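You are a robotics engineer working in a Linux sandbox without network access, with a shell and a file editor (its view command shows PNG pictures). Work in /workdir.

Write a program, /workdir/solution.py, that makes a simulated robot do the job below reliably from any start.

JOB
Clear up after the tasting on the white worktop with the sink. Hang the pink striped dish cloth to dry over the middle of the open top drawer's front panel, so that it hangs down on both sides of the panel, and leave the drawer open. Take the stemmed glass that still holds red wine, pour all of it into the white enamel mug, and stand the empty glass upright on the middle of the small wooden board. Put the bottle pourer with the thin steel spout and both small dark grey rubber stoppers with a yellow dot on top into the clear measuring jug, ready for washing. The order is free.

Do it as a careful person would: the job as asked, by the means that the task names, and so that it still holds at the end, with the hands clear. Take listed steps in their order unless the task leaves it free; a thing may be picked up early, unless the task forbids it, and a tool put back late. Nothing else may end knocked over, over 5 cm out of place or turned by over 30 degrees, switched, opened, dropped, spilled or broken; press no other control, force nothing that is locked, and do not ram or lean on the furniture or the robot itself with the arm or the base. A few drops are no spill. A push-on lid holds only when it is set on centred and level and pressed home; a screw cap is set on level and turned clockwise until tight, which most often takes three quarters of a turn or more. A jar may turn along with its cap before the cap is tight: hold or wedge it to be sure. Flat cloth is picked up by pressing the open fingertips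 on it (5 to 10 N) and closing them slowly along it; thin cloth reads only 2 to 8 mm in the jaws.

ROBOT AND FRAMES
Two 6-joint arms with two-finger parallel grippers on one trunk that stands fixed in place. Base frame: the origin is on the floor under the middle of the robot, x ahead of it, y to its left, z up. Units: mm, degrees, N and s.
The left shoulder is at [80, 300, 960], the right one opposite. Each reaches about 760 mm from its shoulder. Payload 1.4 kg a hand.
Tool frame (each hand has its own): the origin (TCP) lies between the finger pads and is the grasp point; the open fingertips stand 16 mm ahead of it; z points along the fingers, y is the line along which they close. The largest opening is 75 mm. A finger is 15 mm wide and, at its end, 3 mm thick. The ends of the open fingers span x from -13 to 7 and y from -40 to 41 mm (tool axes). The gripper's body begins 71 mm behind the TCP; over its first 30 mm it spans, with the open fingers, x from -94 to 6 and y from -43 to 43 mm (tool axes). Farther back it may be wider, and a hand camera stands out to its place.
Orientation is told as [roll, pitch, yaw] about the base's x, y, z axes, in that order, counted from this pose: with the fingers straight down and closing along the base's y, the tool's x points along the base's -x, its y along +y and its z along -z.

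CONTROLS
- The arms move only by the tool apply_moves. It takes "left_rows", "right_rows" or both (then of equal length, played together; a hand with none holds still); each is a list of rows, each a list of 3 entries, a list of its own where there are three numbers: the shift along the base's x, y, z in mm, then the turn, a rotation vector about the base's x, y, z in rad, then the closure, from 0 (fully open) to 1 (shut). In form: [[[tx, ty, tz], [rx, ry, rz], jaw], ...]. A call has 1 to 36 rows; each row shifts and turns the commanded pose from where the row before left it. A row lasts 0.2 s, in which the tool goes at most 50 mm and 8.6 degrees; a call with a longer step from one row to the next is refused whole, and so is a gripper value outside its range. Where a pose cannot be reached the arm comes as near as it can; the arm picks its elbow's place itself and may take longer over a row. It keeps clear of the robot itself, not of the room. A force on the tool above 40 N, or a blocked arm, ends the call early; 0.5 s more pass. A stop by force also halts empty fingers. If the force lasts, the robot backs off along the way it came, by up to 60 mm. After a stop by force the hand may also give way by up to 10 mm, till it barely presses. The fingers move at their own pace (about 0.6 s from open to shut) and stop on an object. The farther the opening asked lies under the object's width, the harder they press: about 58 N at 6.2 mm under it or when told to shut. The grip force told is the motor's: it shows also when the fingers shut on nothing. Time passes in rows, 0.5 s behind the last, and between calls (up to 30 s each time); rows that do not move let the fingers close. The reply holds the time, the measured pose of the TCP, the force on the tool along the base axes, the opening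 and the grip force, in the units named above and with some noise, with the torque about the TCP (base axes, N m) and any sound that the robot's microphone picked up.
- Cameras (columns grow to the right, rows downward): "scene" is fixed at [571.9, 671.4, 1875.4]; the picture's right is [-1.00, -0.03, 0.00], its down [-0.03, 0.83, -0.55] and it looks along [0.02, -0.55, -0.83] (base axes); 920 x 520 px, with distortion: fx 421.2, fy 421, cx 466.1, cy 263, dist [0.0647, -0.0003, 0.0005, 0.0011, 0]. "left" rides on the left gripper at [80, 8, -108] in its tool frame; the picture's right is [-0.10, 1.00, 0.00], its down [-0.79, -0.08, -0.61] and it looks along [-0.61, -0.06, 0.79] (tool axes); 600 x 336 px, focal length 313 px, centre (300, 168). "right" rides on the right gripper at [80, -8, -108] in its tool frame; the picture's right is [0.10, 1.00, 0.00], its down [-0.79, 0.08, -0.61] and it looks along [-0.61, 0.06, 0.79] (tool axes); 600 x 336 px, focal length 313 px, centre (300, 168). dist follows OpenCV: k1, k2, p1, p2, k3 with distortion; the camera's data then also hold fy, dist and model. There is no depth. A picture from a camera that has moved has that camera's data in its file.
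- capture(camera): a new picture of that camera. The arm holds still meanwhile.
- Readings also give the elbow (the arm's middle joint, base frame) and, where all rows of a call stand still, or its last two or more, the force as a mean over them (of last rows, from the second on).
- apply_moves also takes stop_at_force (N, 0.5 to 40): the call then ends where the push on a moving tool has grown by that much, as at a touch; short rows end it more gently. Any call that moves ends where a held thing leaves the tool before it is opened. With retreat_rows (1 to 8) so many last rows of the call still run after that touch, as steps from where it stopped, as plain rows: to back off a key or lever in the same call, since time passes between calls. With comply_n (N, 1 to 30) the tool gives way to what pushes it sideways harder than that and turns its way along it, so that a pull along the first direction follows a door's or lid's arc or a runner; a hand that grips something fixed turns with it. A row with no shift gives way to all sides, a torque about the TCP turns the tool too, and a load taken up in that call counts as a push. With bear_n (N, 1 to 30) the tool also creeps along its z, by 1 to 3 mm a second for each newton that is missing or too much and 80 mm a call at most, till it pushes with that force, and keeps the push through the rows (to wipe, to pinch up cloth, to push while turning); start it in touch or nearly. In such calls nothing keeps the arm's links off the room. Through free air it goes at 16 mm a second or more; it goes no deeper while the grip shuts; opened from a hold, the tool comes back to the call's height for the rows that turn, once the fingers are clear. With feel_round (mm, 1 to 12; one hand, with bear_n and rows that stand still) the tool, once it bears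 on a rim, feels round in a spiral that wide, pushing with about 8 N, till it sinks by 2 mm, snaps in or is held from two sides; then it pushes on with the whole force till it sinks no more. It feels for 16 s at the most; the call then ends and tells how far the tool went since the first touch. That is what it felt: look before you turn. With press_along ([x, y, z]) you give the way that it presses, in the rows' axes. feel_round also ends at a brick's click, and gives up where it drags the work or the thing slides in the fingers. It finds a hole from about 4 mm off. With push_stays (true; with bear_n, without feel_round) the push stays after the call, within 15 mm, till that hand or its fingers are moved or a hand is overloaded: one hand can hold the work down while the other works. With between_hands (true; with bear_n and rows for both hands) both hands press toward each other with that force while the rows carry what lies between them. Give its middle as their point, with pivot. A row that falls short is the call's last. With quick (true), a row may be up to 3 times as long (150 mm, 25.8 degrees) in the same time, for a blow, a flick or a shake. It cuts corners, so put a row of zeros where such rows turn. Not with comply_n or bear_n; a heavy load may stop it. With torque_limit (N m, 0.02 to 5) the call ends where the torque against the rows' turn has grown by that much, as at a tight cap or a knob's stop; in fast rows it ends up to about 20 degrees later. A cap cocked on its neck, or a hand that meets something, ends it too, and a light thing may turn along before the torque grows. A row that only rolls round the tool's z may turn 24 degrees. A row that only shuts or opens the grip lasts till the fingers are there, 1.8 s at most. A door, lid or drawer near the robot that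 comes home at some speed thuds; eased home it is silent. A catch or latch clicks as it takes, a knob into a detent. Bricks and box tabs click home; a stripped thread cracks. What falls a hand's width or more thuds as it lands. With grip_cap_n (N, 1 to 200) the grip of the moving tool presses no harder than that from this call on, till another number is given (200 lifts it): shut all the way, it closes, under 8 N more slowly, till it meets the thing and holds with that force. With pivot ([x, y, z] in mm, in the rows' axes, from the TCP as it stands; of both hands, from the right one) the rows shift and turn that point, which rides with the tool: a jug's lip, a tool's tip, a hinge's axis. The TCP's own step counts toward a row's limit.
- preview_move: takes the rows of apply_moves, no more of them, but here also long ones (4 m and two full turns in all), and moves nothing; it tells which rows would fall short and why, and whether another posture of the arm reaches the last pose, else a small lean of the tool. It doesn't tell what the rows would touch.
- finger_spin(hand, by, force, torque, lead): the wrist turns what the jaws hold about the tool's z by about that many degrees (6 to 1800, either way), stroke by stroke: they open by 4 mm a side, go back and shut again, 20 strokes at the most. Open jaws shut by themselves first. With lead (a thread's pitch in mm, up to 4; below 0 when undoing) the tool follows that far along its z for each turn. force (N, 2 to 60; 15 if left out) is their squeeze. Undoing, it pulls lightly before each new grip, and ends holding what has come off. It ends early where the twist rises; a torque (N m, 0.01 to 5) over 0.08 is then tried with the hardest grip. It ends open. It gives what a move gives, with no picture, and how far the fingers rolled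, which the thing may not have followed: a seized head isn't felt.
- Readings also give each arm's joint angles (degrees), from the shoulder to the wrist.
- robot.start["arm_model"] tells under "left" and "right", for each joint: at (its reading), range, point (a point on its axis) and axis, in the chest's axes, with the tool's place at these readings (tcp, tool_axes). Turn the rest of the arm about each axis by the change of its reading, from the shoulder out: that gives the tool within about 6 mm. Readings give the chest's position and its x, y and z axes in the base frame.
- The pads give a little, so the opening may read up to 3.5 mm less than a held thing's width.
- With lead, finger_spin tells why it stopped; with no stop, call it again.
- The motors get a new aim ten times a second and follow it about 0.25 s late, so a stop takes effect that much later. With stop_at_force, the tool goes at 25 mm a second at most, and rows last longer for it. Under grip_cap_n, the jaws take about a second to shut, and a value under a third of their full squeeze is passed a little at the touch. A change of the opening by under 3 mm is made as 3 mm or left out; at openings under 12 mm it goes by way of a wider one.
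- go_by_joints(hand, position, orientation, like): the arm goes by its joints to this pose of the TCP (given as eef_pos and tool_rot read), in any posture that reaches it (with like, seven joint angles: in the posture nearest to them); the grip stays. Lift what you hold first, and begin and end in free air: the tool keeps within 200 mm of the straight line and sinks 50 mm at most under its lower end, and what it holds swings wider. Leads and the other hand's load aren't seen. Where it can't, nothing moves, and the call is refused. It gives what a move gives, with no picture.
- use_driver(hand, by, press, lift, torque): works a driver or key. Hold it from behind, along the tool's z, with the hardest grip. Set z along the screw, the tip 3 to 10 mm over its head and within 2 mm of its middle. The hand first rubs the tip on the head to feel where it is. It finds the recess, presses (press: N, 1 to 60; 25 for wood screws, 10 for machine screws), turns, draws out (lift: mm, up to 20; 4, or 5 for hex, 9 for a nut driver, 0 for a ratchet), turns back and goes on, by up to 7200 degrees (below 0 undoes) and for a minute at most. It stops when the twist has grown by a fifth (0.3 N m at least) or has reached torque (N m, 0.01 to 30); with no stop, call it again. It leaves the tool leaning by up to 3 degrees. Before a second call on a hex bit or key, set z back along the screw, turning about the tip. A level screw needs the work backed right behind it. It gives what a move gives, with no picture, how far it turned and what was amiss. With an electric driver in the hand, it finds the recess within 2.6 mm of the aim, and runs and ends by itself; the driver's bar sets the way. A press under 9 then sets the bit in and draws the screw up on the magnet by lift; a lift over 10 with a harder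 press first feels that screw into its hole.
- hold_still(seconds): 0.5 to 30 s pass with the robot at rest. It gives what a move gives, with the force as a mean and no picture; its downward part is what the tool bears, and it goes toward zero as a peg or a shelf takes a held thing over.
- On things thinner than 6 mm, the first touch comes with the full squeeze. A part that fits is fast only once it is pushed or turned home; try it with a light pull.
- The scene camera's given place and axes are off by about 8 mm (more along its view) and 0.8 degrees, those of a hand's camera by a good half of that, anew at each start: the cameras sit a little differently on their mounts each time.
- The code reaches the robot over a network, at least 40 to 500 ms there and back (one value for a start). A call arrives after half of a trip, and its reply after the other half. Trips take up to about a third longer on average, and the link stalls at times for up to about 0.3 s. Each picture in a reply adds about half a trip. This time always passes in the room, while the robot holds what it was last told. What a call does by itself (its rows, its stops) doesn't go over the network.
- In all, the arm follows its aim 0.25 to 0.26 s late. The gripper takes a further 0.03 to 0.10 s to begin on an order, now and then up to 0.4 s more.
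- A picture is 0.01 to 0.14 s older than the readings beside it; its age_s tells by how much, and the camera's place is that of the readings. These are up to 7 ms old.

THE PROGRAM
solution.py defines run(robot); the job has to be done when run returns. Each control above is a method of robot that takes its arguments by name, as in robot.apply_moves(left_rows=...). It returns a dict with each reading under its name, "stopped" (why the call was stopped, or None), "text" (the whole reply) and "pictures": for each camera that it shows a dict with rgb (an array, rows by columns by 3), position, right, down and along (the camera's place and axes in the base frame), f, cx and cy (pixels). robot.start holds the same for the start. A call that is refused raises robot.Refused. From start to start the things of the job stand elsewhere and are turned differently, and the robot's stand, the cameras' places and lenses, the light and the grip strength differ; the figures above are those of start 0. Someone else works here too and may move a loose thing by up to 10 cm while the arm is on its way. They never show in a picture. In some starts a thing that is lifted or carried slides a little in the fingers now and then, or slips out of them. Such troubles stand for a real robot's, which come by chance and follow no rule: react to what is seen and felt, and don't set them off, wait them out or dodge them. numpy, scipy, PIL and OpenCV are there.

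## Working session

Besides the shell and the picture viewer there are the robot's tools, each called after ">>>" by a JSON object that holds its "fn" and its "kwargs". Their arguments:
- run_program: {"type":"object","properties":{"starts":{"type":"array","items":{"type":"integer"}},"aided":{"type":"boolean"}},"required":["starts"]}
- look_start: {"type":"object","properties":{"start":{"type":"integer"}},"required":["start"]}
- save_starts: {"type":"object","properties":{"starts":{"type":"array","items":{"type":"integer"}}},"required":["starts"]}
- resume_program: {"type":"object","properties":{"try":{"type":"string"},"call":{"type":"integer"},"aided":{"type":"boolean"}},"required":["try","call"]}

Start 0 reads:
time: 0.0
left_eef_pos: [397.0, 297.4, 885.9]
left_tool_rot: [-0.4, -0.1, -0.6]
left_force: [0.5, -0.2, -1.0]
left_ft_torque: [0.01, -0.01, 0.02]
left_width: 75.0
left_finger_force: 0.0
left_joint angles: [0.3, 26.6, 0.0, 93.2, 60.1, 89.6, -0.3]
left_elbow: [198.0, 299.0, 1196.0]
right_eef_pos: [397.7, -300.0, 884.7]
right_tool_rot: [-0.4, -0.2, 0.4]
right_force: [-0.7, 0.3, 0.0]
right_ft_torque: [0.03, -0.02, 0.02]
right_width: 75.0
right_finger_force: 0.0
right_joint angles: [0.2, 26.7, 0.0, 93.4, 59.7, 90.4, -0.2]
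right_elbow: [199.0, -299.0, 1196.1]
chest position: [0.0, -0.0, 960.1]
chest axes: [[1.0, 0.0, 0.0], [0.0, 1.0, 0.0], [0.0, 0.0, 1.0]]
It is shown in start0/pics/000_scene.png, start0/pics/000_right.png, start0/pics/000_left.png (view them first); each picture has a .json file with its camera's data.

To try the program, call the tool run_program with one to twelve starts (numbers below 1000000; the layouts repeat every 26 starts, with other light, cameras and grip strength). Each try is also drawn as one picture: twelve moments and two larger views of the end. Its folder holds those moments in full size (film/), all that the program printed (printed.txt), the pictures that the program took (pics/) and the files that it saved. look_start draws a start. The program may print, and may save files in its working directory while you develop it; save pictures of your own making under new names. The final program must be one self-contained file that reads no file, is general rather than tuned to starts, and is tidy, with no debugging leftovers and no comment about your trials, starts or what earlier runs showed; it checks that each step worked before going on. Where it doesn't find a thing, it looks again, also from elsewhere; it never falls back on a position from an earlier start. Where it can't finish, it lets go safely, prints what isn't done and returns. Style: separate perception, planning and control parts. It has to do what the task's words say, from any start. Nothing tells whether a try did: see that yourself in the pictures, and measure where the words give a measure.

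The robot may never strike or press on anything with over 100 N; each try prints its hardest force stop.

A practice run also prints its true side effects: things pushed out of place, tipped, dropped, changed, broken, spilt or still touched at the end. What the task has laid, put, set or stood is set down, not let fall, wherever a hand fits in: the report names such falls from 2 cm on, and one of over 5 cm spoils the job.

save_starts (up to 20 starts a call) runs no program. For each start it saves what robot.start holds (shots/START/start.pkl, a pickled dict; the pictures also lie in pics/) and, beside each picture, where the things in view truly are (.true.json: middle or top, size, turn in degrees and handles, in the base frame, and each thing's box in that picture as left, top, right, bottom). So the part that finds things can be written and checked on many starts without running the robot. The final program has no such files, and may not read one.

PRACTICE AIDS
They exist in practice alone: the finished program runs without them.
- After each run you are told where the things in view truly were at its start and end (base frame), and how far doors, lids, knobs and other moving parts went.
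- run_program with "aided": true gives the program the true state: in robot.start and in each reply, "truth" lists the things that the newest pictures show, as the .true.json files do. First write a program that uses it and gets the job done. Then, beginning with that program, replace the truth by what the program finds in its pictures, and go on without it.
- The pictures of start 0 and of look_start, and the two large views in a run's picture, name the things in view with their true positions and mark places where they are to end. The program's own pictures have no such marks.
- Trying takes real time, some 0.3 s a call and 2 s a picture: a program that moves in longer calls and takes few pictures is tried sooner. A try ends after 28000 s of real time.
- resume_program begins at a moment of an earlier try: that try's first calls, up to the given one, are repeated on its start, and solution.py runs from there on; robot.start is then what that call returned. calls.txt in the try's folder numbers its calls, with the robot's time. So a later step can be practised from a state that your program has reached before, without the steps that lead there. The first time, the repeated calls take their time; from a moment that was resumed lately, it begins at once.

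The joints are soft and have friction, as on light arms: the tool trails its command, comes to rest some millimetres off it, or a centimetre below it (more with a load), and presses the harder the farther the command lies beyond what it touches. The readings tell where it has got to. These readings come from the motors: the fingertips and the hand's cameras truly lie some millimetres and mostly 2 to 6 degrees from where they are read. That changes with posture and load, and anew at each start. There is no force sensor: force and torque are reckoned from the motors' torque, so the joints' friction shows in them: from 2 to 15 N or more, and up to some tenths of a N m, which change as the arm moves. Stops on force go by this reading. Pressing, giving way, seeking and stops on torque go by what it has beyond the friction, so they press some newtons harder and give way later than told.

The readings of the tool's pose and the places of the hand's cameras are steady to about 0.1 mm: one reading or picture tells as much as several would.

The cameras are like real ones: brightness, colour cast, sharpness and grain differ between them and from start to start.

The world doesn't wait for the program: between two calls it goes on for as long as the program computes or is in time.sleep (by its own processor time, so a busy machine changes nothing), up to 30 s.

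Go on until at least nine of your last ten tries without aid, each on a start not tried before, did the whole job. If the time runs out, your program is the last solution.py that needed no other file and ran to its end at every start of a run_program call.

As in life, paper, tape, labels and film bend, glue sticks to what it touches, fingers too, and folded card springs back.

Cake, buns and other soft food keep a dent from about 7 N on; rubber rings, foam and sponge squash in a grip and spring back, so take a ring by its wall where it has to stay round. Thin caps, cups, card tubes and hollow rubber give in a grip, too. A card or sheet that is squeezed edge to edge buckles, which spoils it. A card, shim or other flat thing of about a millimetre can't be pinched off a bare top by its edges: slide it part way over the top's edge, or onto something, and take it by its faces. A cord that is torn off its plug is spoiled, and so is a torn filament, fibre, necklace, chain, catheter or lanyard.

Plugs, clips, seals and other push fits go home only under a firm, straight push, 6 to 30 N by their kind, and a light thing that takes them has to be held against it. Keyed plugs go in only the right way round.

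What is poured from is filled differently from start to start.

```bash
cd /workdir; ls -laR . | head -50; cat start0/pics/*.json; nproc; free -g; python3 -c "import cv2, numpy, scipy; print(cv2.__version__, numpy.__version__, scipy.__version__)"; pip list 2>/dev/null
```

```text
.:
total 16
drwxr-xr-x  4 agent agent 4096 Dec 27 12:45 .
drwxr-xr-x 22 root  root  4096 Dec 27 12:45 ..
drwxr-xr-x  2 agent agent 4096 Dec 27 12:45 pics
drwxr-xr-x  3 agent agent 4096 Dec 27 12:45 start0

./pics:
total 8
drwxr-xr-x 2 agent agent 4096 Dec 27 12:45 .
drwxr-xr-x 4 agent agent 4096 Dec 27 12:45 ..

./start0:
total 12
drwxr-xr-x 3 agent agent 4096 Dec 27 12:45 .
drwxr-xr-x 4 agent agent 4096 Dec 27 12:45 ..
drwxr-xr-x 2 agent agent 4096 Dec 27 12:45 pics

./start0/pics:
total 1248
drwxr-xr-x 2 agent agent   4096 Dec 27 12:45 .
drwxr-xr-x 3 agent agent   4096 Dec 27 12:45 ..
-rw-r--r-- 1 agent agent    196 Jan  1  1970 000_left.json
-rw-r--r-- 1 agent agent 282080 Jan  1  1970 000_left.png
-rw-r--r-- 1 agent agent    197 Jan  1  1970 000_right.json
-rw-r--r-- 1 agent agent 235622 Jan  1  1970 000_right.png
-rw-r--r-- 1 agent agent    275 Jan  1  1970 000_scene.json
-rw-r--r-- 1 agent agent 735309 Jan  1  1970 000_scene.png
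{"position": [317.6, 307.5, 993.0], "right": [0.1076, 0.9941, -0.0064], "down": [0.7849, -0.081, 0.6144], "along": [0.6103, -0.0712, -0.7889], "f": 313.4, "cx": 300.0, "cy": 168.0, "age_s": 0.022}{"position": [318.3, -308.1, 992.5], "right": [-0.1042, 0.9946, -0.0076], "down": [0.7836, 0.0868, 0.6151], "along": [0.6124, 0.0581, -0.7883], "f": 313.4, "cx": 300.0, "cy": 168.0, "age_s": 0.024}{"position": [571.9, 671.4, 1875.4], "right": [-0.9995, -0.0311, 0.0], "down": [-0.0259, 0.8339, -0.5513], "along": [0.0171, -0.5511, -0.8343], "f": 421.2, "cx": 466.1, "cy": 263.0, "fy": 421.0, "dist": [0.0647, -0.0003, 0.0005, 0.0011, 0], "model": "radial", "age_s": 0.107}2
               total        used        free      shared  buff/cache   available
Mem:               3           0           3           0           0           3
Swap:              0           0           0
4.12.0 2.3.5 1.16.1
```

View /workdir/start0/pics/000_scene.png

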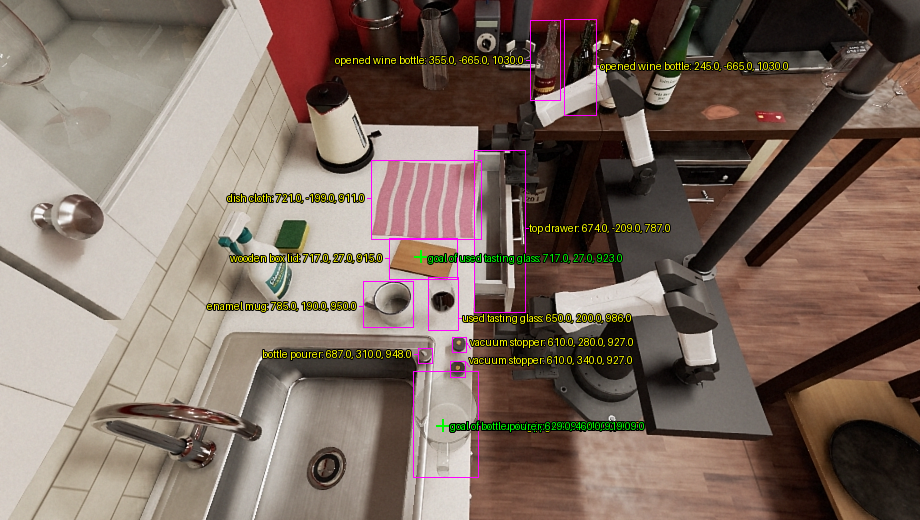

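View /workdir/start0/pics/000_right.png

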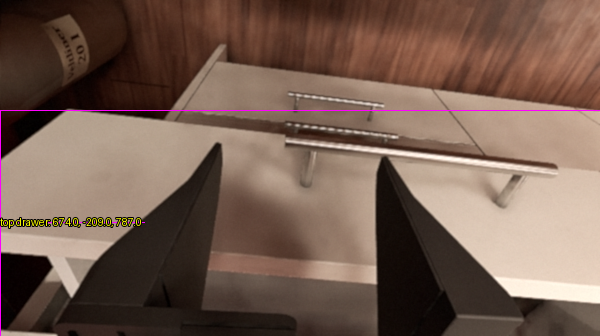

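View /workdir/start0/pics/000_left.png

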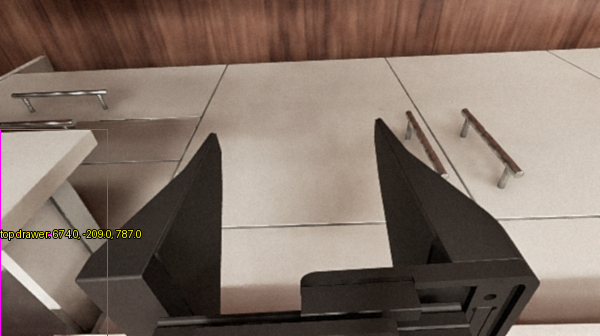

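>>> {"fn": "save_starts", "kwargs": {"starts": [0,1,2,3,4,5,6,7,8,9,10,11,12]}}

```text
shots/0: start.pkl, pics/000_scene.true.json, pics/000_right.true.json, pics/000_left.true.json
shots/1: start.pkl, pics/000_scene.true.json, pics/000_right.true.json, pics/000_left.true.json
shots/2: start.pkl, pics/000_scene.true.json, pics/000_right.true.json, pics/000_left.true.json
shots/3: start.pkl, pics/000_scene.true.json, pics/000_right.true.json, pics/000_left.true.json
shots/4: start.pkl, pics/000_scene.true.json, pics/000_right.true.json, pics/000_left.true.json
shots/5: start.pkl, pics/000_scene.true.json, pics/000_right.true.json, pics/000_left.true.json
shots/6: start.pkl, pics/000_scene.true.json, pics/000_right.true.json, pics/000_left.true.json
shots/7: start.pkl, pics/000_scene.true.json, pics/000_right.true.json, pics/000_left.true.json
shots/8: start.pkl, pics/000_scene.true.json, pics/000_right.true.json, pics/000_left.true.json
shots/9: start.pkl, pics/000_scene.true.json, pics/000_right.true.json, pics/000_left.true.json
shots/10: start.pkl, pics/000_scene.true.json, pics/000_right.true.json, pics/000_left.true.json
shots/11: start.pkl, pics/000_scene.true.json, pics/000_right.true.json, pics/000_left.true.json
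shots/12: start.pkl, pics/000_scene.true.json, pics/000_right.true.json, pics/000_left.true.json
```

```bash
cd /workdir; ls shots/0 shots/0/pics; cat shots/0/pics/000_scene.true.json; echo; python3 -c "
import pickle
d=pickle.load(open('shots/0/start.pkl','rb'))
for k,v in d.items():
    if k=='pictures':
        for c,p in v.items(): print(c,{a:(b if a!='rgb' else b.shape) for a,b in p.items()})
    else: print(k,repr(v))
"
```

```text
shots/0:
pics
start.pkl

shots/0/pics:
000_left.json
000_left.png
000_left.true.json
000_right.json
000_right.png
000_right.true.json
000_scene.json
000_scene.png
000_scene.true.json
{"time_s": 0.0, "things": [{"name": "dish cloth", "centre": [721.0, -199.0, 911.0], "corners": [[873.0, -53.0, 911.0], [571.0, -51.0, 910.0], [563.0, -354.0, 907.0], [865.0, -357.0, 911.0]], "top_z": 912.0, "own_corners": [[563.0, -354.0, 907.0], [865.0, -357.0, 911.0], [873.0, -53.0, 911.0], [571.0, -51.0, 910.0]], "lies_open": 1.0, "box": [371, 160, 481, 239]}, {"name": "used tasting glass", "centre": [650.0, 200.0, 986.0], "size": [68.0, 66.0, 152.0], "yaw": 0.0, "tilt": 0, "foot_top_z": [910.0, 1062.0], "box": [428, 277, 458, 330]}, {"name": "enamel mug", "centre": [785.0, 190.0, 950.0], "size": [118.0, 86.0, 80.0], "yaw": 0.0, "tilt": 0, "foot_top_z": [910.0, 990.0], "handles": [[842.0, 190.0, 961.0]], "box": [363, 281, 413, 327]}, {"name": "wooden box lid", "centre": [717.0, 27.0, 915.0], "size": [160.0, 100.0, 10.0], "yaw": 168.0, "tilt": 0, "foot_top_z": [910.0, 920.0], "box": [389, 238, 457, 279]}, {"name": "vacuum stopper", "centre": [610.0, 280.0, 927.0], "size": [34.0, 34.0, 34.0], "yaw": 0.0, "tilt": 0, "foot_top_z": [910.0, 944.0], "box": [452, 337, 466, 352]}, {"name": "measuring jug", "centre": [626.0, 475.0, 984.0], "size": [173.0, 120.0,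 145.0], "yaw": 90.0, "tilt": 2, "foot_top_z": [910.0, 1059.0], "handles": [[626.0, 555.0, 991.0]], "box": [413, 371, 478, 477]}, {"name": "vacuum stopper", "centre": [610.0, 340.0, 927.0], "size": [34.0, 34.0, 34.0], "yaw": 0.0, "tilt": 0, "foot_top_z": [910.0, 944.0], "box": [450, 361, 465, 377]}, {"name": "bottle pourer", "centre": [687.0, 310.0, 948.0], "size": [32.0, 32.0, 71.0], "yaw": 0.0, "tilt": 3, "foot_top_z": [912.0, 984.0], "box": [418, 348, 432, 363]}, {"name": "top drawer", "centre": [674.0, -209.0, 787.0], "handles": [[429.0, -209.0, 805.0]], "moves": "slides", "axis": [-1.0, 0.0, 0.0], "now": 150.0, "shut_open": [0.0, 475.0], "box": [474, 150, 525, 312]}, {"name": "opened wine bottle", "centre": [355.0, -665.0, 1030.0], "size": [75.0, 75.0, 300.0], "yaw": 180.0, "tilt": 0, "foot_top_z": [880.0, 1180.0], "box": [530, 20, 560, 100]}, {"name": "opened wine bottle", "centre": [245.0, -665.0, 1030.0], "size": [75.0, 75.0, 300.0], "yaw": 180.0, "tilt": 0, "foot_top_z": [880.0, 1180.0], "box": [564, 19, 596, 115]}]}
stopped None
text 'time: 0.0\nleft_eef_pos: [397.0, 297.4, 885.9]\nleft_tool_rot: [-0.4, -0.1, -0.6]\nleft_force: [0.5, -0.2, -1.0]\nleft_ft_torque: [0.01, -0.01, 0.02]\nleft_width: 75.0\nleft_finger_force: 0.0\nleft_joint angles: [0.3, 26.6, 0.0, 93.2, 60.1, 89.6, -0.3]\nleft_elbow: [198.0, 299.0, 1196.0]\nright_eef_pos: [397.7, -300.0, 884.7]\nright_tool_rot: [-0.4, -0.2, 0.4]\nright_force: [-0.7, 0.3, 0.0]\nright_ft_torque: [0.03, -0.02, 0.02]\nright_width: 75.0\nright_finger_force: 0.0\nright_joint angles: [0.2, 26.7, 0.0, 93.4, 59.7, 90.4, -0.2]\nright_elbow: [199.0, -299.0, 1196.1]\nchest position: [0.0, -0.0, 960.1]\nchest axes: [[1.0, 0.0, 0.0], [0.0, 1.0, 0.0], [0.0, 0.0, 1.0]]'
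time 0.0
left_eef_pos [397.0, 297.4, 885.9]
left_tool_rot [-0.4, -0.1, -0.6]
left_force [0.5, -0.2, -1.0]
left_ft_torque [0.01, -0.01, 0.02]
left_width 75.0
left_finger_force 0.0
left_joint angles [0.3, 26.6, 0.0, 93.2, 60.1, 89.6, -0.3]
left_elbow [198.0, 299.0, 1196.0]
right_eef_pos [397.7, -300.0, 884.7]
right_tool_rot [-0.4, -0.2, 0.4]
right_force [-0.7, 0.3, 0.0]
right_ft_torque [0.03, -0.02, 0.02]
right_width 75.0
right_finger_force 0.0
right_joint angles [0.2, 26.7, 0.0, 93.4, 59.7, 90.4, -0.2]
right_elbow [199.0, -299.0, 1196.1]
chest position [0.0, -0.0, 960.1]
chest axes [[1.0, 0.0, 0.0], [0.0, 1.0, 0.0], [0.0, 0.0, 1.0]]
scene {'position': array([ 571.9,  671.4, 1875.4]), 'right': array([-0.9995, -0.0311,  0.    ]), 'down': array([-0.0259,  0.8339, -0.5513]), 'along': array([ 0.0171, -0.5511, -0.8343]), 'f': 421.2, 'cx': 466.1, 'cy': 263.0, 'fy': 421.0, 'dist': array([ 0.0647, -0.0003,  0.0005,  0.0011,  0.    ]), 'model': 'radial', 'age_s': 0.107, 'rgb': (520, 920, 3)}
right {'position': array([ 318.3, -308.1,  992.5]), 'right': array([-0.1042,  0.9946, -0.0076]), 'down': array([0.7836, 0.0868, 0.6151]), 'along': array([ 0.6124,  0.0581, -0.7883]), 'f': 313.4, 'cx': 300.0, 'cy': 168.0, 'age_s': 0.024, 'rgb': (336, 600, 3)}
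left {'position': array([317.6, 307.5, 993. ]), 'right': array([ 0.1076,  0.9941, -0.0064]), 'down': array([ 0.7849, -0.081 ,  0.6144]), 'along': array([ 0.6103, -0.0712, -0.7889]), 'f': 313.4, 'cx': 300.0, 'cy': 168.0, 'age_s': 0.022, 'rgb': (336, 600, 3)}
arm_model {'left': {'at': [0.28, 26.62, 0.0, 93.2, 60.06, 89.59, -0.28], 'range': [[-148.0, 173.0], [-88.0, 118.0], [0.0, 0.0], [2.0, 175.0], [-88.0, 88.0], [2.0, 178.0], [-118.0, 118.0]], 'point': [[60.0, 300.0, -40.9], [80.0, 299.9, 0.0], [80.0, 299.9, 0.0], [198.3, 299.3, 236.0], [440.7, 298.1, 166.2], [480.3, 298.0, 92.3], [440.9, 297.9, 56.9]], 'axis': [[0.0, 0.0, -1.0], [0.0049, 1.0, 0.0], [0.0, 0.0, 0.0], [0.0049, 1.0, 0.0], [0.0049, 1.0, 0.0], [1.0, -0.0049, 0.0019], [-0.0019, 0.0072, 1.0]], 'slides': [False, False, False, False, False, False, False], 'tcp': [397.2, 297.4, -74.2], 'tool_axes': [[-1.0, 0.0097, -0.002], [0.0097, 0.9999, -0.0072], [0.0019, -0.0072, -1.0]]}, 'right': {'at': [0.22, 26.69, 0.0, 93.35, 59.72, 90.44, -0.19], 'range': [[-148.0, 173.0], [-88.0, 118.0], [0.0, 0.0], [2.0, 175.0], [-88.0, 88.0], [2.0, 178.0], [-118.0, 118.0]], 'point': [[60.0, -300.0, -40.9], [80.0, -299.9, 0.0], [80.0, -299.9, 0.0], [198.6, -299.4, 235.9], [440.7, -298.5, 165.2], [480.5, -298.3, 91.3], [441.2, -298.8, 55.9]], 'axis': [[0.0, 0.0, 1.0], [-0.0039, 1.0, 0.0], [0.0, 0.0, 0.0], [-0.0039, 1.0, 0.0], [-0.0039, 1.0, 0.0], [-1.0, -0.0039, -0.0043], [0.0043, -0.0077, -1.0]], 'slides': [False, False, False, False, False, False, False], 'tcp': [397.7, -300.1, -75.3], 'tool_axes': [[-1.0, -0.0073, -0.0042], [-0.0073, 0.9999, -0.0078], [0.0043, -0.0077, -1.0]]}}
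```

>>> {"fn": "save_starts", "kwargs": {"starts": [13,14,15,16,17,18,19,20,21,22,23,24,25]}}

```text
shots/13: start.pkl, pics/000_scene.true.json, pics/000_right.true.json, pics/000_left.true.json
shots/14: start.pkl, pics/000_scene.true.json, pics/000_right.true.json, pics/000_left.true.json
shots/15: start.pkl, pics/000_scene.true.json, pics/000_right.true.json, pics/000_left.true.json
shots/16: start.pkl, pics/000_scene.true.json, pics/000_right.true.json, pics/000_left.true.json
shots/17: start.pkl, pics/000_scene.true.json, pics/000_right.true.json, pics/000_left.true.json
shots/18: start.pkl, pics/000_scene.true.json, pics/000_right.true.json, pics/000_left.true.json
shots/19: start.pkl, pics/000_scene.true.json, pics/000_right.true.json, pics/000_left.true.json
shots/20: start.pkl, pics/000_scene.true.json, pics/000_right.true.json, pics/000_left.true.json
shots/21: start.pkl, pics/000_scene.true.json, pics/000_right.true.json, pics/000_left.true.json
shots/22: start.pkl, pics/000_scene.true.json, pics/000_right.true.json, pics/000_left.true.json
shots/23: start.pkl, pics/000_scene.true.json, pics/000_right.true.json, pics/000_left.true.json
shots/24: start.pkl, pics/000_scene.true.json, pics/000_right.true.json, pics/000_left.true.json
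shots/25: start.pkl, pics/000_scene.true.json, pics/000_right.true.json, pics/000_left.true.json
```

```bash
cd /workdir; cat > tab.py <<'E'
import json,pickle,sys,glob,numpy as np
for s in range(26):
    try: t=json.load(open(f'shots/{s}/pics/000_scene.true.json'))['things']
    except: continue
    d=pickle.load(open(f'shots/{s}/start.pkl','rb'))
    p=d['pictures']['scene']
    print('---',s,'cam',p['position'],np.round(p['along'],2),p['f'],p['rgb'].shape,d['left_eef_pos'],d['right_eef_pos'])
    for x in t:
        if 'bottle' in x['name'] and 'wine' in x['name']: continue
        print('   ',x['name'],x['centre'],x.get('size'),x.get('yaw'),x.get('tilt'),x.get('handles',''),x.get('now',''),x.get('corners',''))
E
python3 tab.py
```

```text
--- 0 cam [ 571.9  671.4 1875.4] [ 0.02 -0.55 -0.83] 421.2 (520, 920, 3) [397.0, 297.4, 885.9] [397.7, -300.0, 884.7]
    dish cloth [721.0, -199.0, 911.0] None None None   [[873.0, -53.0, 911.0], [571.0, -51.0, 910.0], [563.0, -354.0, 907.0], [865.0, -357.0, 911.0]]
    used tasting glass [650.0, 200.0, 986.0] [68.0, 66.0, 152.0] 0.0 0   
    enamel mug [785.0, 190.0, 950.0] [118.0, 86.0, 80.0] 0.0 0 [[842.0, 190.0, 961.0]]  
    wooden box lid [717.0, 27.0, 915.0] [160.0, 100.0, 10.0] 168.0 0   
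    vacuum stopper [610.0, 280.0, 927.0] [34.0, 34.0, 34.0] 0.0 0   
    measuring jug [626.0, 475.0, 984.0] [173.0, 120.0, 145.0] 90.0 2 [[626.0, 555.0, 991.0]]  
    vacuum stopper [610.0, 340.0, 927.0] [34.0, 34.0, 34.0] 0.0 0   
    bottle pourer [687.0, 310.0, 948.0] [32.0, 32.0, 71.0] 0.0 3   
    top drawer [674.0, -209.0, 787.0] None None None [[429.0, -209.0, 805.0]] 150.0 
--- 1 cam [ 462.5  676.8 1857.9] [ 0.14 -0.57 -0.81] 445.7 (520, 920, 3) [396.8, 301.9, 885.6] [397.5, -299.6, 884.6]
    dish cloth [721.0, -199.0, 911.0] None None None   [[873.0, -53.0, 911.0], [571.0, -51.0, 910.0], [563.0, -354.0, 907.0], [865.0, -357.0, 911.0]]
    used tasting glass [650.0, 200.0, 986.0] [68.0, 66.0, 152.0] 0.0 0   
    enamel mug [785.0, 190.0, 950.0] [118.0, 86.0, 80.0] 0.0 0 [[842.0, 190.0, 961.0]]  
    wooden box lid [649.0, 60.0, 915.0] [160.0, 100.0, 10.0] 176.0 0   
    vacuum stopper [610.0, 280.0, 927.0] [34.0, 34.0, 34.0] 0.0 0   
    measuring jug [626.0, 475.0, 984.0] [173.0, 120.0, 145.0] 90.0 2 [[626.0, 555.0, 991.0]]  
    vacuum stopper [610.0, 340.0, 927.0] [34.0, 34.0, 34.0] 0.0 0   
    bottle pourer [687.0, 310.0, 948.0] [32.0, 32.0, 71.0] 0.0 3   
    top drawer [674.0, -209.0, 787.0] None None None [[429.0, -209.0, 805.0]] 150.0 
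--- 2 cam [ 102.1  648.1 1705.5] [ 0.53 -0.53 -0.66] 576.6 (520, 920, 3) [398.8, 302.6, 885.9] [397.1, -302.9, 884.3]
    dish cloth [721.0, -199.0, 911.0] None None None   [[873.0, -53.0, 911.0], [571.0, -51.0, 910.0], [563.0, -354.0, 907.0], [865.0, -357.0, 911.0]]
    used tasting glass [650.0, 200.0, 986.0] [68.0, 66.0, 152.0] 0.0 0   
    enamel mug [785.0, 190.0, 950.0] [118.0, 86.0, 80.0] 0.0 0 [[842.0, 190.0, 961.0]]  
    wooden box lid [713.0, 52.0, 915.0] [160.0, 100.0, 10.0] 180.0 0   
    vacuum stopper [610.0, 280.0, 927.0] [34.0, 34.0, 34.0] 0.0 0   
    measuring jug [626.0, 475.0, 984.0] [173.0, 120.0, 145.0] 90.0 2 [[626.0, 555.0, 991.0]]  
    vacuum stopper [610.0, 340.0, 927.0] [34.0, 34.0, 34.0] 0.0 0   
    bottle pourer [687.0, 310.0, 948.0] [32.0, 32.0, 71.0] 0.0 3   
    top drawer [674.0, -209.0, 787.0] None None None [[429.0, -209.0, 805.0]] 150.0 
--- 3 cam [ 212.3  607.2 1822.2] [ 0.42 -0.5  -0.75] 536.6 (520, 920, 3) [397.3, 302.4, 885.0] [397.1, -301.2, 884.3]
    dish cloth [721.0, -199.0, 911.0] None None None   [[873.0, -53.0, 911.0], [571.0, -51.0, 910.0], [563.0, -354.0, 907.0], [865.0, -357.0, 911.0]]
    used tasting glass [650.0, 200.0, 986.0] [68.0, 66.0, 152.0] 0.0 0   
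    enamel mug [785.0, 190.0, 950.0] [118.0, 86.0, 80.0] 0.0 0 [[842.0, 190.0, 961.0]]  
    wooden box lid [705.0, 46.0, 915.0] [160.0, 100.0, 10.0] 80.0 0   
    vacuum stopper [610.0, 280.0, 927.0] [34.0, 34.0, 34.0] 0.0 0   
    measuring jug [626.0, 475.0, 984.0] [173.0, 120.0, 145.0] 90.0 2 [[626.0, 555.0, 991.0]]  
    vacuum stopper [610.0, 340.0, 927.0] [34.0, 34.0, 34.0] 0.0 0   
    bottle pourer [687.0, 310.0, 948.0] [32.0, 32.0, 71.0] 0.0 3   
    top drawer [674.0, -209.0, 787.0] None None None [[429.0, -209.0, 805.0]] 150.0 
--- 4 cam [ 780.7  734.1 1795.1] [-0.2  -0.6  -0.78] 446.6 (520, 920, 3) [397.6, 303.0, 885.4] [398.6, -299.7, 884.7]
    dish cloth [721.0, -199.0, 911.0] None None None   [[873.0, -53.0, 911.0], [571.0, -51.0, 910.0], [563.0, -354.0, 907.0], [865.0, -357.0, 911.0]]
    used tasting glass [650.0, 200.0, 986.0] [68.0, 66.0, 152.0] 0.0 0   
    enamel mug [785.0, 190.0, 950.0] [118.0, 86.0, 80.0] 0.0 0 [[842.0, 190.0, 961.0]]  
    wooden box lid [675.0, 41.0, 915.0] [160.0, 100.0, 10.0] 0.0 0   
    vacuum stopper [610.0, 280.0, 927.0] [34.0, 34.0, 34.0] 0.0 0   
    measuring jug [626.0, 475.0, 984.0] [173.0, 120.0, 145.0] 90.0 2 [[626.0, 555.0, 991.0]]  
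    vacuum stopper [610.0, 340.0, 927.0] [34.0, 34.0, 34.0] 0.0 0   
    bottle pourer [687.0, 310.0, 948.0] [32.0, 32.0, 71.0] 0.0 3   
    top drawer [674.0, -209.0, 787.0] None None None [[429.0, -209.0, 805.0]] 150.0 
--- 5 cam [ 513.6  733.5 1811.9] [ 0.08 -0.62 -0.78] 445.3 (520, 920, 3) [397.4, 301.7, 885.3] [397.4, -302.1, 884.3]
    dish cloth [721.0, -199.0, 911.0] None None None   [[873.0, -53.0, 911.0], [571.0, -51.0, 910.0], [563.0, -354.0, 907.0], [865.0, -357.0, 911.0]]
    used tasting glass [650.0, 200.0, 986.0] [68.0, 66.0, 152.0] 0.0 0   
    enamel mug [785.0, 190.0, 950.0] [118.0, 86.0, 80.0] 0.0 0 [[842.0, 190.0, 961.0]]  
    wooden box lid [653.0, 54.0, 915.0] [160.0, 100.0, 10.0] 169.0 0   
    vacuum stopper [610.0, 280.0, 927.0] [34.0, 34.0, 34.0] 0.0 0   
    measuring jug [626.0, 475.0, 984.0] [173.0, 120.0, 145.0] 90.0 2 [[626.0, 555.0, 991.0]]  
    vacuum stopper [610.0, 340.0, 927.0] [34.0, 34.0, 34.0] 0.0 0   
    bottle pourer [687.0, 310.0, 948.0] [32.0, 32.0, 71.0] 0.0 3   
    top drawer [674.0, -209.0, 787.0] None None None [[429.0, -209.0, 805.0]] 150.0 
--- 6 cam [ 541.3  736.  1754.7] [ 0.05 -0.67 -0.74] 458.0 (520, 920, 3) [398.3, 303.1, 885.9] [396.5, -302.3, 884.6]
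    dish cloth [721.0, -249.0, 911.0] None None None   [[873.0, -103.0, 911.0], [571.0, -101.0, 910.0], [563.0, -404.0, 907.0], [865.0, -407.0, 911.0]]
    used tasting glass [650.0, 150.0, 986.0] [68.0, 66.0, 152.0] 0.0 0   
    enamel mug [785.0, 140.0, 950.0] [118.0, 86.0, 80.0] 0.0 0 [[842.0, 140.0, 961.0]]  
    wooden box lid [691.0, -4.0, 915.0] [160.0, 100.0, 10.0] -142.0 0   
    vacuum stopper [610.0, 230.0, 927.0] [34.0, 34.0, 34.0] 0.0 0   
    measuring jug [626.0, 425.0, 984.0] [173.0, 120.0, 145.0] 90.0 2 [[626.0, 505.0, 991.0]]  
    vacuum stopper [610.0, 290.0, 927.0] [34.0, 34.0, 34.0] 0.0 0   
    bottle pourer [687.0, 260.0, 948.0] [32.0, 32.0, 71.0] 0.0 3   
    top drawer [674.0, -259.0, 787.0] None None None [[429.0, -259.0, 805.0]] 150.0 
--- 7 cam [ 163.8  538.8 1845.8] [ 0.46 -0.44 -0.77] 551.6 (520, 920, 3) [399.5, 299.9, 885.6] [397.7, -302.9, 884.3]
    dish cloth [721.0, -199.0, 911.0] None None None   [[873.0, -53.0, 911.0], [571.0, -51.0, 910.0], [563.0, -354.0, 907.0], [865.0, -357.0, 911.0]]
    used tasting glass [650.0, 200.0, 986.0] [68.0, 66.0, 152.0] 0.0 0   
    enamel mug [785.0, 190.0, 950.0] [118.0, 86.0, 80.0] 0.0 0 [[842.0, 190.0, 961.0]]  
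    wooden box lid [704.0, 34.0, 915.0] [160.0, 100.0, 10.0] -20.0 0   
    vacuum stopper [610.0, 280.0, 927.0] [34.0, 34.0, 34.0] 0.0 0   
    measuring jug [626.0, 475.0, 984.0] [173.0, 120.0, 145.0] 90.0 2 [[626.0, 555.0, 991.0]]  
    vacuum stopper [610.0, 340.0, 927.0] [34.0, 34.0, 34.0] 0.0 0   
    bottle pourer [687.0, 310.0, 948.0] [32.0, 32.0, 71.0] 0.0 3   
    top drawer [674.0, -209.0, 787.0] None None None [[429.0, -209.0, 805.0]] 150.0 
--- 8 cam [ 539.1  601.6 1928. ] [ 0.06 -0.49 -0.87] 410.1 (520, 920, 3) [399.4, 303.8, 885.4] [396.6, -299.5, 884.5]
    dish cloth [721.0, -199.0, 911.0] None None None   [[873.0, -53.0, 911.0], [571.0, -51.0, 910.0], [563.0, -354.0, 907.0], [865.0, -357.0, 911.0]]
    used tasting glass [650.0, 200.0, 986.0] [68.0, 66.0, 152.0] 0.0 0   
    enamel mug [785.0, 190.0, 950.0] [118.0, 86.0, 80.0] 0.0 0 [[842.0, 190.0, 961.0]]  
    wooden box lid [682.0, 42.0, 915.0] [160.0, 100.0, 10.0] 90.0 0   
    vacuum stopper [610.0, 280.0, 927.0] [34.0, 34.0, 34.0] 0.0 0   
    measuring jug [626.0, 475.0, 984.0] [173.0, 120.0, 145.0] 90.0 2 [[626.0, 555.0, 991.0]]  
    vacuum stopper [610.0, 340.0, 927.0] [34.0, 34.0, 34.0] 0.0 0   
    bottle pourer [687.0, 310.0, 948.0] [32.0, 32.0, 71.0] 0.0 3   
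    top drawer [674.0, -209.0, 787.0] None None None [[429.0, -209.0, 805.0]] 150.0 
--- 9 cam [ 173.   717.2 1685. ] [ 0.48 -0.6  -0.64] 581.3 (520, 920, 3) [401.0, 299.8, 893.2] [399.2, -302.7, 884.6]
    dish cloth [721.0, -199.0, 911.0] None None None   [[873.0, -53.0, 911.0], [571.0, -51.0, 910.0], [563.0, -354.0, 907.0], [865.0, -357.0, 911.0]]
    used tasting glass [650.0, 200.0, 986.0] [68.0, 66.0, 152.0] 0.0 0   
    enamel mug [785.0, 190.0, 950.0] [118.0, 86.0, 80.0] 0.0 0 [[842.0, 190.0, 961.0]]  
    wooden box lid [641.0, 44.0, 915.0] [160.0, 100.0, 10.0] -78.0 0   
    vacuum stopper [610.0, 280.0, 927.0] [34.0, 34.0, 34.0] 0.0 0   
    measuring jug [626.0, 475.0, 984.0] [173.0, 120.0, 145.0] 90.0 2 [[626.0, 555.0, 991.0]]  
    vacuum stopper [610.0, 340.0, 927.0] [34.0, 34.0, 34.0] 0.0 0   
    bottle pourer [687.0, 310.0, 948.0] [32.0, 32.0, 71.0] 0.0 3   
    top drawer [674.0, -209.0, 787.0] None None None [[429.0, -209.0, 805.0]] 150.0 
--- 10 cam [ 337.8  563.4 1911.2] [ 0.3  -0.48 -0.83] 496.5 (520, 920, 3) [397.2, 299.8, 884.7] [394.4, -297.2, 884.4]
    dish cloth [721.0, -199.0, 911.0] None None None   [[873.0, -53.0, 911.0], [571.0, -51.0, 910.0], [563.0, -354.0, 907.0], [865.0, -357.0, 911.0]]
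    used tasting glass [650.0, 200.0, 986.0] [68.0, 66.0, 152.0] 0.0 0   
    enamel mug [785.0, 190.0, 950.0] [118.0, 86.0, 80.0] 0.0 0 [[842.0, 190.0, 961.0]]  
    wooden box lid [691.0, 33.0, 915.0] [160.0, 100.0, 10.0] 27.0 0   
    vacuum stopper [610.0, 280.0, 927.0] [34.0, 34.0, 34.0] 0.0 0   
    measuring jug [626.0, 475.0, 984.0] [173.0, 120.0, 145.0] 90.0 2 [[626.0, 555.0, 991.0]]  
    vacuum stopper [610.0, 340.0, 927.0] [34.0, 34.0, 34.0] 0.0 0   
    bottle pourer [687.0, 310.0, 948.0] [32.0, 32.0, 71.0] 0.0 3   
    top drawer [674.0, -209.0, 787.0] None None None [[429.0, -209.0, 805.0]] 150.0 
--- 11 cam [ 465.1  546.8 1918.3] [ 0.15 -0.5  -0.85] 433.7 (520, 920, 3) [399.4, 303.0, 886.7] [399.3, -303.7, 884.5]
    dish cloth [721.0, -249.0, 911.0] None None None   [[873.0, -103.0, 911.0], [571.0, -101.0, 910.0], [563.0, -404.0, 907.0], [865.0, -407.0, 911.0]]
    used tasting glass [650.0, 150.0, 986.0] [68.0, 66.0, 152.0] 0.0 0   
    enamel mug [785.0, 140.0, 950.0] [118.0, 86.0, 80.0] 0.0 0 [[842.0, 140.0, 961.0]]  
    wooden box lid [663.0, -12.0, 915.0] [160.0, 100.0, 10.0] -26.0 0   
    vacuum stopper [610.0, 230.0, 927.0] [34.0, 34.0, 34.0] 0.0 0   
    measuring jug [626.0, 425.0, 984.0] [173.0, 120.0, 145.0] 90.0 2 [[626.0, 505.0, 991.0]]  
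    vacuum stopper [610.0, 290.0, 927.0] [34.0, 34.0, 34.0] 0.0 0   
    bottle pourer [687.0, 260.0, 948.0] [32.0, 32.0, 71.0] 0.0 3   
    top drawer [674.0, -259.0, 787.0] None None None [[429.0, -259.0, 805.0]] 150.0 
--- 12 cam [-139.9 1283.4 2067.2] [ 0.44 -0.69 -0.58] 691.4 (520, 920, 3) [393.5, 297.1, 889.7] [396.7, -300.3, 884.7]
    dish cloth [721.0, -199.0, 911.0] None None None   [[873.0, -53.0, 911.0], [571.0, -51.0, 910.0], [563.0, -354.0, 907.0], [865.0, -357.0, 911.0]]
    used tasting glass [650.0, 200.0, 986.0] [68.0, 66.0, 152.0] 0.0 0   
    enamel mug [785.0, 190.0, 950.0] [118.0, 86.0, 80.0] 0.0 0 [[842.0, 190.0, 961.0]]  
    wooden box lid [689.0, 46.0, 915.0] [160.0, 100.0, 10.0] 85.0 0   
    vacuum stopper [610.0, 280.0, 927.0] [34.0, 34.0, 34.0] 0.0 0   
    measuring jug [626.0, 475.0, 984.0] [173.0, 120.0, 145.0] 90.0 2 [[626.0, 555.0, 991.0]]  
    vacuum stopper [610.0, 340.0, 927.0] [34.0, 34.0, 34.0] 0.0 0   
    bottle pourer [687.0, 310.0, 948.0] [32.0, 32.0, 71.0] 0.0 3   
    top drawer [674.0, -209.0, 787.0] None None None [[429.0, -209.0, 805.0]] 150.0 
--- 13 cam [ 251.2  484.7 1926.5] [ 0.38 -0.41 -0.83] 529.4 (520, 920, 3) [398.1, 297.4, 885.6] [396.1, -300.0, 884.4]
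    dish cloth [721.0, -199.0, 911.0] None None None   [[873.0, -53.0, 911.0], [571.0, -51.0, 910.0], [563.0, -354.0, 907.0], [865.0, -357.0, 911.0]]
    used tasting glass [650.0, 200.0, 986.0] [68.0, 66.0, 152.0] 0.0 0   
    enamel mug [785.0, 190.0, 950.0] [118.0, 86.0, 80.0] 0.0 0 [[842.0, 190.0, 961.0]]  
    wooden box lid [654.0, 53.0, 915.0] [160.0, 100.0, 10.0] -17.0 0   
    vacuum stopper [610.0, 280.0, 927.0] [34.0, 34.0, 34.0] 0.0 0   
    measuring jug [626.0, 475.0, 984.0] [173.0, 120.0, 145.0] 90.0 2 [[626.0, 555.0, 991.0]]  
    vacuum stopper [610.0, 340.0, 927.0] [34.0, 34.0, 34.0] 0.0 0   
    bottle pourer [687.0, 310.0, 948.0] [32.0, 32.0, 71.0] 0.0 3   
    top drawer [674.0, -209.0, 787.0] None None None [[429.0, -209.0, 805.0]] 150.0 
--- 14 cam [ 306.4  745.8 1734.9] [ 0.35 -0.64 -0.69] 541.2 (520, 920, 3) [396.7, 300.3, 885.4] [397.8, -302.0, 884.4]
    dish cloth [721.0, -199.0, 911.0] None None None   [[873.0, -53.0, 911.0], [571.0, -51.0, 910.0], [563.0, -354.0, 908.0], [865.0, -357.0, 911.0]]
    used tasting glass [650.0, 200.0, 986.0] [68.0, 66.0, 152.0] 0.0 0   
    enamel mug [785.0, 190.0, 950.0] [118.0, 86.0, 80.0] 0.0 0 [[842.0, 190.0, 961.0]]  
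    wooden box lid [665.0, 40.0, 915.0] [160.0, 100.0, 10.0] 86.0 0   
    vacuum stopper [610.0, 280.0, 927.0] [34.0, 34.0, 34.0] 0.0 0   
    measuring jug [626.0, 475.0, 984.0] [173.0, 120.0, 145.0] 90.0 2 [[626.0, 555.0, 991.0]]  
    vacuum stopper [610.0, 340.0, 927.0] [34.0, 34.0, 34.0] 0.0 0   
    bottle pourer [687.0, 310.0, 948.0] [32.0, 32.0, 71.0] 0.0 3   
    top drawer [674.0, -209.0, 787.0] None None None [[429.0, -209.0, 805.0]] 150.0 
--- 15 cam [  -7.7  599.8 2167.2] [ 0.46 -0.39 -0.8 ] 691.4 (520, 920, 3) [397.0, 297.3, 885.9] [397.2, -299.3, 884.8]
    dish cloth [721.0, -199.0, 911.0] None None None   [[873.0, -53.0, 911.0], [571.0, -51.0, 910.0], [563.0, -354.0, 907.0], [865.0, -357.0, 911.0]]
    used tasting glass [650.0, 200.0, 986.0] [68.0, 66.0, 152.0] 0.0 0   
    enamel mug [785.0, 190.0, 950.0] [118.0, 86.0, 80.0] 0.0 0 [[842.0, 190.0, 961.0]]  
    wooden box lid [669.0, 27.0, 915.0] [160.0, 100.0, 10.0] -12.0 0   
    vacuum stopper [610.0, 280.0, 927.0] [34.0, 34.0, 34.0] 0.0 0   
    measuring jug [626.0, 475.0, 984.0] [173.0, 120.0, 145.0] 90.0 2 [[626.0, 555.0, 991.0]]  
    vacuum stopper [610.0, 340.0, 927.0] [34.0, 34.0, 34.0] 0.0 0   
    bottle pourer [687.0, 310.0, 948.0] [32.0, 32.0, 71.0] 0.0 3   
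    top drawer [674.0, -209.0, 787.0] None None None [[429.0, -209.0, 805.0]] 150.0 
--- 16 cam [ 469.8  823.2 1696.2] [ 0.13 -0.72 -0.68] 495.7 (520, 920, 3) [398.5, 300.4, 885.5] [394.6, -303.0, 884.4]
    dish cloth [721.0, -199.0, 911.0] None None None   [[873.0, -53.0, 911.0], [571.0, -51.0, 910.0], [563.0, -354.0, 907.0], [865.0, -357.0, 911.0]]
    used tasting glass [650.0, 200.0, 986.0] [68.0, 66.0, 152.0] 0.0 0   
    enamel mug [785.0, 190.0, 950.0] [118.0, 86.0, 80.0] 0.0 0 [[842.0, 190.0, 961.0]]  
    wooden box lid [716.0, 46.0, 915.0] [160.0, 100.0, 10.0] 81.0 0   
    vacuum stopper [610.0, 280.0, 927.0] [34.0, 34.0, 34.0] 0.0 0   
    measuring jug [626.0, 475.0, 984.0] [173.0, 120.0, 145.0] 90.0 2 [[626.0, 555.0, 991.0]]  
    vacuum stopper [610.0, 340.0, 927.0] [34.0, 34.0, 34.0] 0.0 0   
    bottle pourer [687.0, 310.0, 948.0] [32.0, 32.0, 71.0] 0.0 3   
    top drawer [674.0, -209.0, 787.0] None None None [[429.0, -209.0, 805.0]] 150.0 
--- 17 cam [ 462.1  699.  1837.1] [ 0.14 -0.59 -0.79] 450.4 (520, 920, 3) [398.1, 302.6, 885.3] [397.3, -301.4, 884.3]
    dish cloth [721.0, -199.0, 911.0] None None None   [[873.0, -53.0, 911.0], [571.0, -51.0, 910.0], [563.0, -354.0, 907.0], [865.0, -357.0, 911.0]]
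    used tasting glass [650.0, 200.0, 986.0] [68.0, 66.0, 152.0] 0.0 0   
    enamel mug [785.0, 190.0, 950.0] [118.0, 86.0, 80.0] 0.0 0 [[842.0, 190.0, 961.0]]  
    wooden box lid [694.0, 58.0, 915.0] [160.0, 100.0, 10.0] 16.0 0   
    vacuum stopper [610.0, 280.0, 927.0] [34.0, 34.0, 34.0] 0.0 0   
    measuring jug [626.0, 475.0, 984.0] [173.0, 120.0, 145.0] 90.0 2 [[626.0, 555.0, 991.0]]  
    vacuum stopper [610.0, 340.0, 927.0] [34.0, 34.0, 34.0] 0.0 0   
    bottle pourer [687.0, 310.0, 948.0] [32.0, 32.0, 71.0] 0.0 3   
    top drawer [674.0, -209.0, 787.0] None None None [[429.0, -209.0, 805.0]] 150.0 
--- 18 cam [ 264.1  703.6 1760.3] [ 0.39 -0.6  -0.7 ] 550.7 (520, 920, 3) [396.6, 300.8, 885.4] [393.4, -299.3, 884.6]
    dish cloth [721.0, -199.0, 911.0] None None None   [[873.0, -53.0, 911.0], [571.0, -51.0, 910.0], [563.0, -354.0, 907.0], [865.0, -357.0, 911.0]]
    used tasting glass [650.0, 200.0, 986.0] [68.0, 66.0, 152.0] 0.0 0   
    enamel mug [785.0, 190.0, 950.0] [118.0, 86.0, 80.0] 0.0 0 [[842.0, 190.0, 961.0]]  
    wooden box lid [643.0, 51.0, 915.0] [160.0, 100.0, 10.0] -99.0 0   
    vacuum stopper [610.0, 280.0, 927.0] [34.0, 34.0, 34.0] 0.0 0   
    measuring jug [626.0, 475.0, 984.0] [173.0, 120.0, 145.0] 90.0 2 [[626.0, 555.0, 991.0]]  
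    vacuum stopper [610.0, 340.0, 927.0] [34.0, 34.0, 34.0] 0.0 0   
    bottle pourer [687.0, 310.0, 948.0] [32.0, 32.0, 71.0] 0.0 3   
    top drawer [674.0, -209.0, 787.0] None None None [[429.0, -209.0, 805.0]] 150.0 
--- 19 cam [ 204.7  578.2 1841. ] [ 0.43 -0.48 -0.77] 537.9 (520, 920, 3) [393.2, 300.4, 891.6] [397.8, -303.0, 884.4]
    dish cloth [721.0, -199.0, 911.0] None None None   [[873.0, -53.0, 911.0], [571.0, -51.0, 910.0], [563.0, -354.0, 907.0], [865.0, -357.0, 911.0]]
    used tasting glass [650.0, 200.0, 986.0] [68.0, 66.0, 152.0] 0.0 0   
    enamel mug [785.0, 190.0, 950.0] [118.0, 86.0, 80.0] 0.0 0 [[842.0, 190.0, 961.0]]  
    wooden box lid [696.0, 40.0, 915.0] [160.0, 100.0, 10.0] -13.0 0   
    vacuum stopper [610.0, 280.0, 927.0] [34.0, 34.0, 34.0] 0.0 0   
    measuring jug [626.0, 475.0, 984.0] [173.0, 120.0, 145.0] 90.0 2 [[626.0, 555.0, 991.0]]  
    vacuum stopper [610.0, 340.0, 927.0] [34.0, 34.0, 34.0] 0.0 0   
    bottle pourer [687.0, 310.0, 948.0] [32.0, 32.0, 71.0] 0.0 3   
    top drawer [674.0, -209.0, 787.0] None None None [[429.0, -209.0, 805.0]] 150.0 
--- 20 cam [ 179.7  652.9 1760.6] [ 0.46 -0.54 -0.71] 555.6 (520, 920, 3) [393.0, 299.6, 888.1] [396.8, -299.2, 884.6]
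    dish cloth [721.0, -199.0, 911.0] None None None   [[873.0, -53.0, 911.0], [571.0, -51.0, 910.0], [563.0, -354.0, 907.0], [865.0, -357.0, 911.0]]
    used tasting glass [650.0, 200.0, 986.0] [68.0, 66.0, 152.0] 0.0 0   
    enamel mug [785.0, 190.0, 950.0] [118.0, 86.0, 80.0] 0.0 0 [[842.0, 190.0, 961.0]]  
    wooden box lid [728.0, 38.0, 915.0] [160.0, 100.0, 10.0] -179.0 0   
    vacuum stopper [610.0, 280.0, 927.0] [34.0, 34.0, 34.0] 0.0 0   
    measuring jug [626.0, 475.0, 984.0] [173.0, 120.0, 145.0] 90.0 2 [[626.0, 555.0, 991.0]]  
    vacuum stopper [610.0, 340.0, 927.0] [34.0, 34.0, 34.0] 0.0 0   
    bottle pourer [687.0, 310.0, 948.0] [32.0, 32.0, 71.0] 0.0 3   
    top drawer [674.0, -209.0, 787.0] None None None [[429.0, -209.0, 805.0]] 150.0 
--- 21 cam [ 405.2  679.4 1790.1] [ 0.24 -0.62 -0.75] 487.5 (520, 920, 3) [398.4, 301.3, 885.3] [397.7, -300.8, 884.2]
    dish cloth [721.0, -249.0, 911.0] None None None   [[873.0, -103.0, 911.0], [571.0, -101.0, 910.0], [563.0, -404.0, 907.0], [865.0, -407.0, 911.0]]
    used tasting glass [650.0, 150.0, 986.0] [68.0, 66.0, 152.0] 0.0 0   
    enamel mug [785.0, 140.0, 950.0] [118.0, 86.0, 80.0] 0.0 0 [[842.0, 140.0, 961.0]]  
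    wooden box lid [663.0, -25.0, 915.0] [160.0, 100.0, 10.0] -10.0 0   
    vacuum stopper [610.0, 230.0, 927.0] [34.0, 34.0, 34.0] 0.0 0   
    measuring jug [626.0, 425.0, 984.0] [173.0, 120.0, 145.0] 90.0 2 [[626.0, 505.0, 991.0]]  
    vacuum stopper [610.0, 290.0, 927.0] [34.0, 34.0, 34.0] 0.0 0   
    bottle pourer [687.0, 260.0, 948.0] [32.0, 32.0, 71.0] 0.0 3   
    top drawer [674.0, -259.0, 787.0] None None None [[429.0, -259.0, 805.0]] 150.0 
--- 22 cam [ 460.   623.4 1900.9] [ 0.16 -0.52 -0.84] 439.4 (520, 920, 3) [398.4, 300.7, 885.3] [399.0, -302.7, 884.4]
    dish cloth [721.0, -199.0, 911.0] None None None   [[873.0, -53.0, 911.0], [571.0, -51.0, 910.0], [563.0, -354.0, 907.0], [865.0, -357.0, 911.0]]
    used tasting glass [650.0, 200.0, 986.0] [68.0, 66.0, 152.0] 0.0 0   
    enamel mug [785.0, 190.0, 950.0] [118.0, 86.0, 80.0] 0.0 0 [[842.0, 190.0, 961.0]]  
    wooden box lid [658.0, 42.0, 915.0] [160.0, 100.0, 10.0] 91.0 0   
    vacuum stopper [610.0, 280.0, 927.0] [34.0, 34.0, 34.0] 0.0 0   
    measuring jug [626.0, 475.0, 984.0] [173.0, 120.0, 145.0] 90.0 2 [[626.0, 555.0, 991.0]]  
    vacuum stopper [610.0, 340.0, 927.0] [34.0, 34.0, 34.0] 0.0 0   
    bottle pourer [687.0, 310.0, 948.0] [32.0, 32.0, 71.0] 0.0 3   
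    top drawer [674.0, -209.0, 787.0] None None None [[429.0, -209.0, 805.0]] 150.0 
--- 23 cam [ 403.5  850.  2162.6] [ 0.16 -0.57 -0.81] 618.3 (520, 920, 3) [398.1, 297.8, 885.9] [396.7, -299.3, 884.8]
    dish cloth [721.0, -199.0, 911.0] None None None   [[873.0, -53.0, 911.0], [571.0, -51.0, 910.0], [563.0, -354.0, 907.0], [865.0, -357.0, 911.0]]
    used tasting glass [650.0, 200.0, 986.0] [68.0, 66.0, 152.0] 0.0 0   
    enamel mug [785.0, 190.0, 950.0] [118.0, 86.0, 80.0] 0.0 0 [[842.0, 190.0, 961.0]]  
    wooden box lid [636.0, 53.0, 915.0] [160.0, 100.0, 10.0] -74.0 0   
    vacuum stopper [610.0, 280.0, 927.0] [34.0, 34.0, 34.0] 0.0 0   
    measuring jug [626.0, 475.0, 984.0] [173.0, 120.0, 145.0] 90.0 2 [[626.0, 555.0, 991.0]]  
    vacuum stopper [610.0, 340.0, 927.0] [34.0, 34.0, 34.0] 0.0 0   
    bottle pourer [687.0, 310.0, 948.0] [32.0, 32.0, 71.0] 0.0 3   
    top drawer [674.0, -209.0, 787.0] None None None [[429.0, -209.0, 805.0]] 150.0 
--- 24 cam [ 447.8  745.2 1787.2] [ 0.16 -0.64 -0.75] 468.5 (520, 920, 3) [397.8, 301.8, 886.0] [399.2, -301.8, 884.2]
    dish cloth [721.0, -199.0, 911.0] None None None   [[873.0, -53.0, 911.0], [571.0, -51.0, 910.0], [563.0, -354.0, 907.0], [865.0, -357.0, 911.0]]
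    used tasting glass [650.0, 200.0, 986.0] [68.0, 66.0, 152.0] 0.0 0   
    enamel mug [785.0, 190.0, 950.0] [118.0, 86.0, 80.0] 0.0 0 [[842.0, 190.0, 961.0]]  
    wooden box lid [688.0, 25.0, 915.0] [160.0, 100.0, 10.0] -2.0 0   
    vacuum stopper [610.0, 280.0, 927.0] [34.0, 34.0, 34.0] 0.0 0   
    measuring jug [626.0, 475.0, 984.0] [173.0, 120.0, 145.0] 90.0 2 [[626.0, 555.0, 991.0]]  
    vacuum stopper [610.0, 340.0, 927.0] [34.0, 34.0, 34.0] 0.0 0   
    bottle pourer [687.0, 310.0, 948.0] [32.0, 32.0, 71.0] 0.0 3   
    top drawer [674.0, -209.0, 787.0] None None None [[429.0, -209.0, 805.0]] 150.0 
--- 25 cam [ 389.9  708.4 1809.1] [ 0.25 -0.6  -0.76] 488.8 (520, 920, 3) [398.3, 297.1, 885.4] [396.7, -299.9, 884.6]
    dish cloth [721.0, -199.0, 911.0] None None None   [[873.0, -53.0, 911.0], [571.0, -51.0, 910.0], [563.0, -354.0, 907.0], [865.0, -357.0, 911.0]]
    used tasting glass [650.0, 200.0, 986.0] [68.0, 66.0, 152.0] 0.0 0   
    enamel mug [785.0, 190.0, 950.0] [118.0, 86.0, 80.0] 0.0 0 [[842.0, 190.0, 961.0]]  
    wooden box lid [697.0, 21.0, 915.0] [160.0, 100.0, 10.0] -14.0 0   
    vacuum stopper [610.0, 280.0, 927.0] [34.0, 34.0, 34.0] 0.0 0   
    measuring jug [626.0, 475.0, 984.0] [173.0, 120.0, 145.0] 90.0 2 [[626.0, 555.0, 991.0]]  
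    vacuum stopper [610.0, 340.0, 927.0] [34.0, 34.0, 34.0] 0.0 0   
    bottle pourer [687.0, 310.0, 948.0] [32.0, 32.0, 71.0] 0.0 3   
    top drawer [674.0, -209.0, 787.0] None None None [[429.0, -209.0, 805.0]] 150.0 
```

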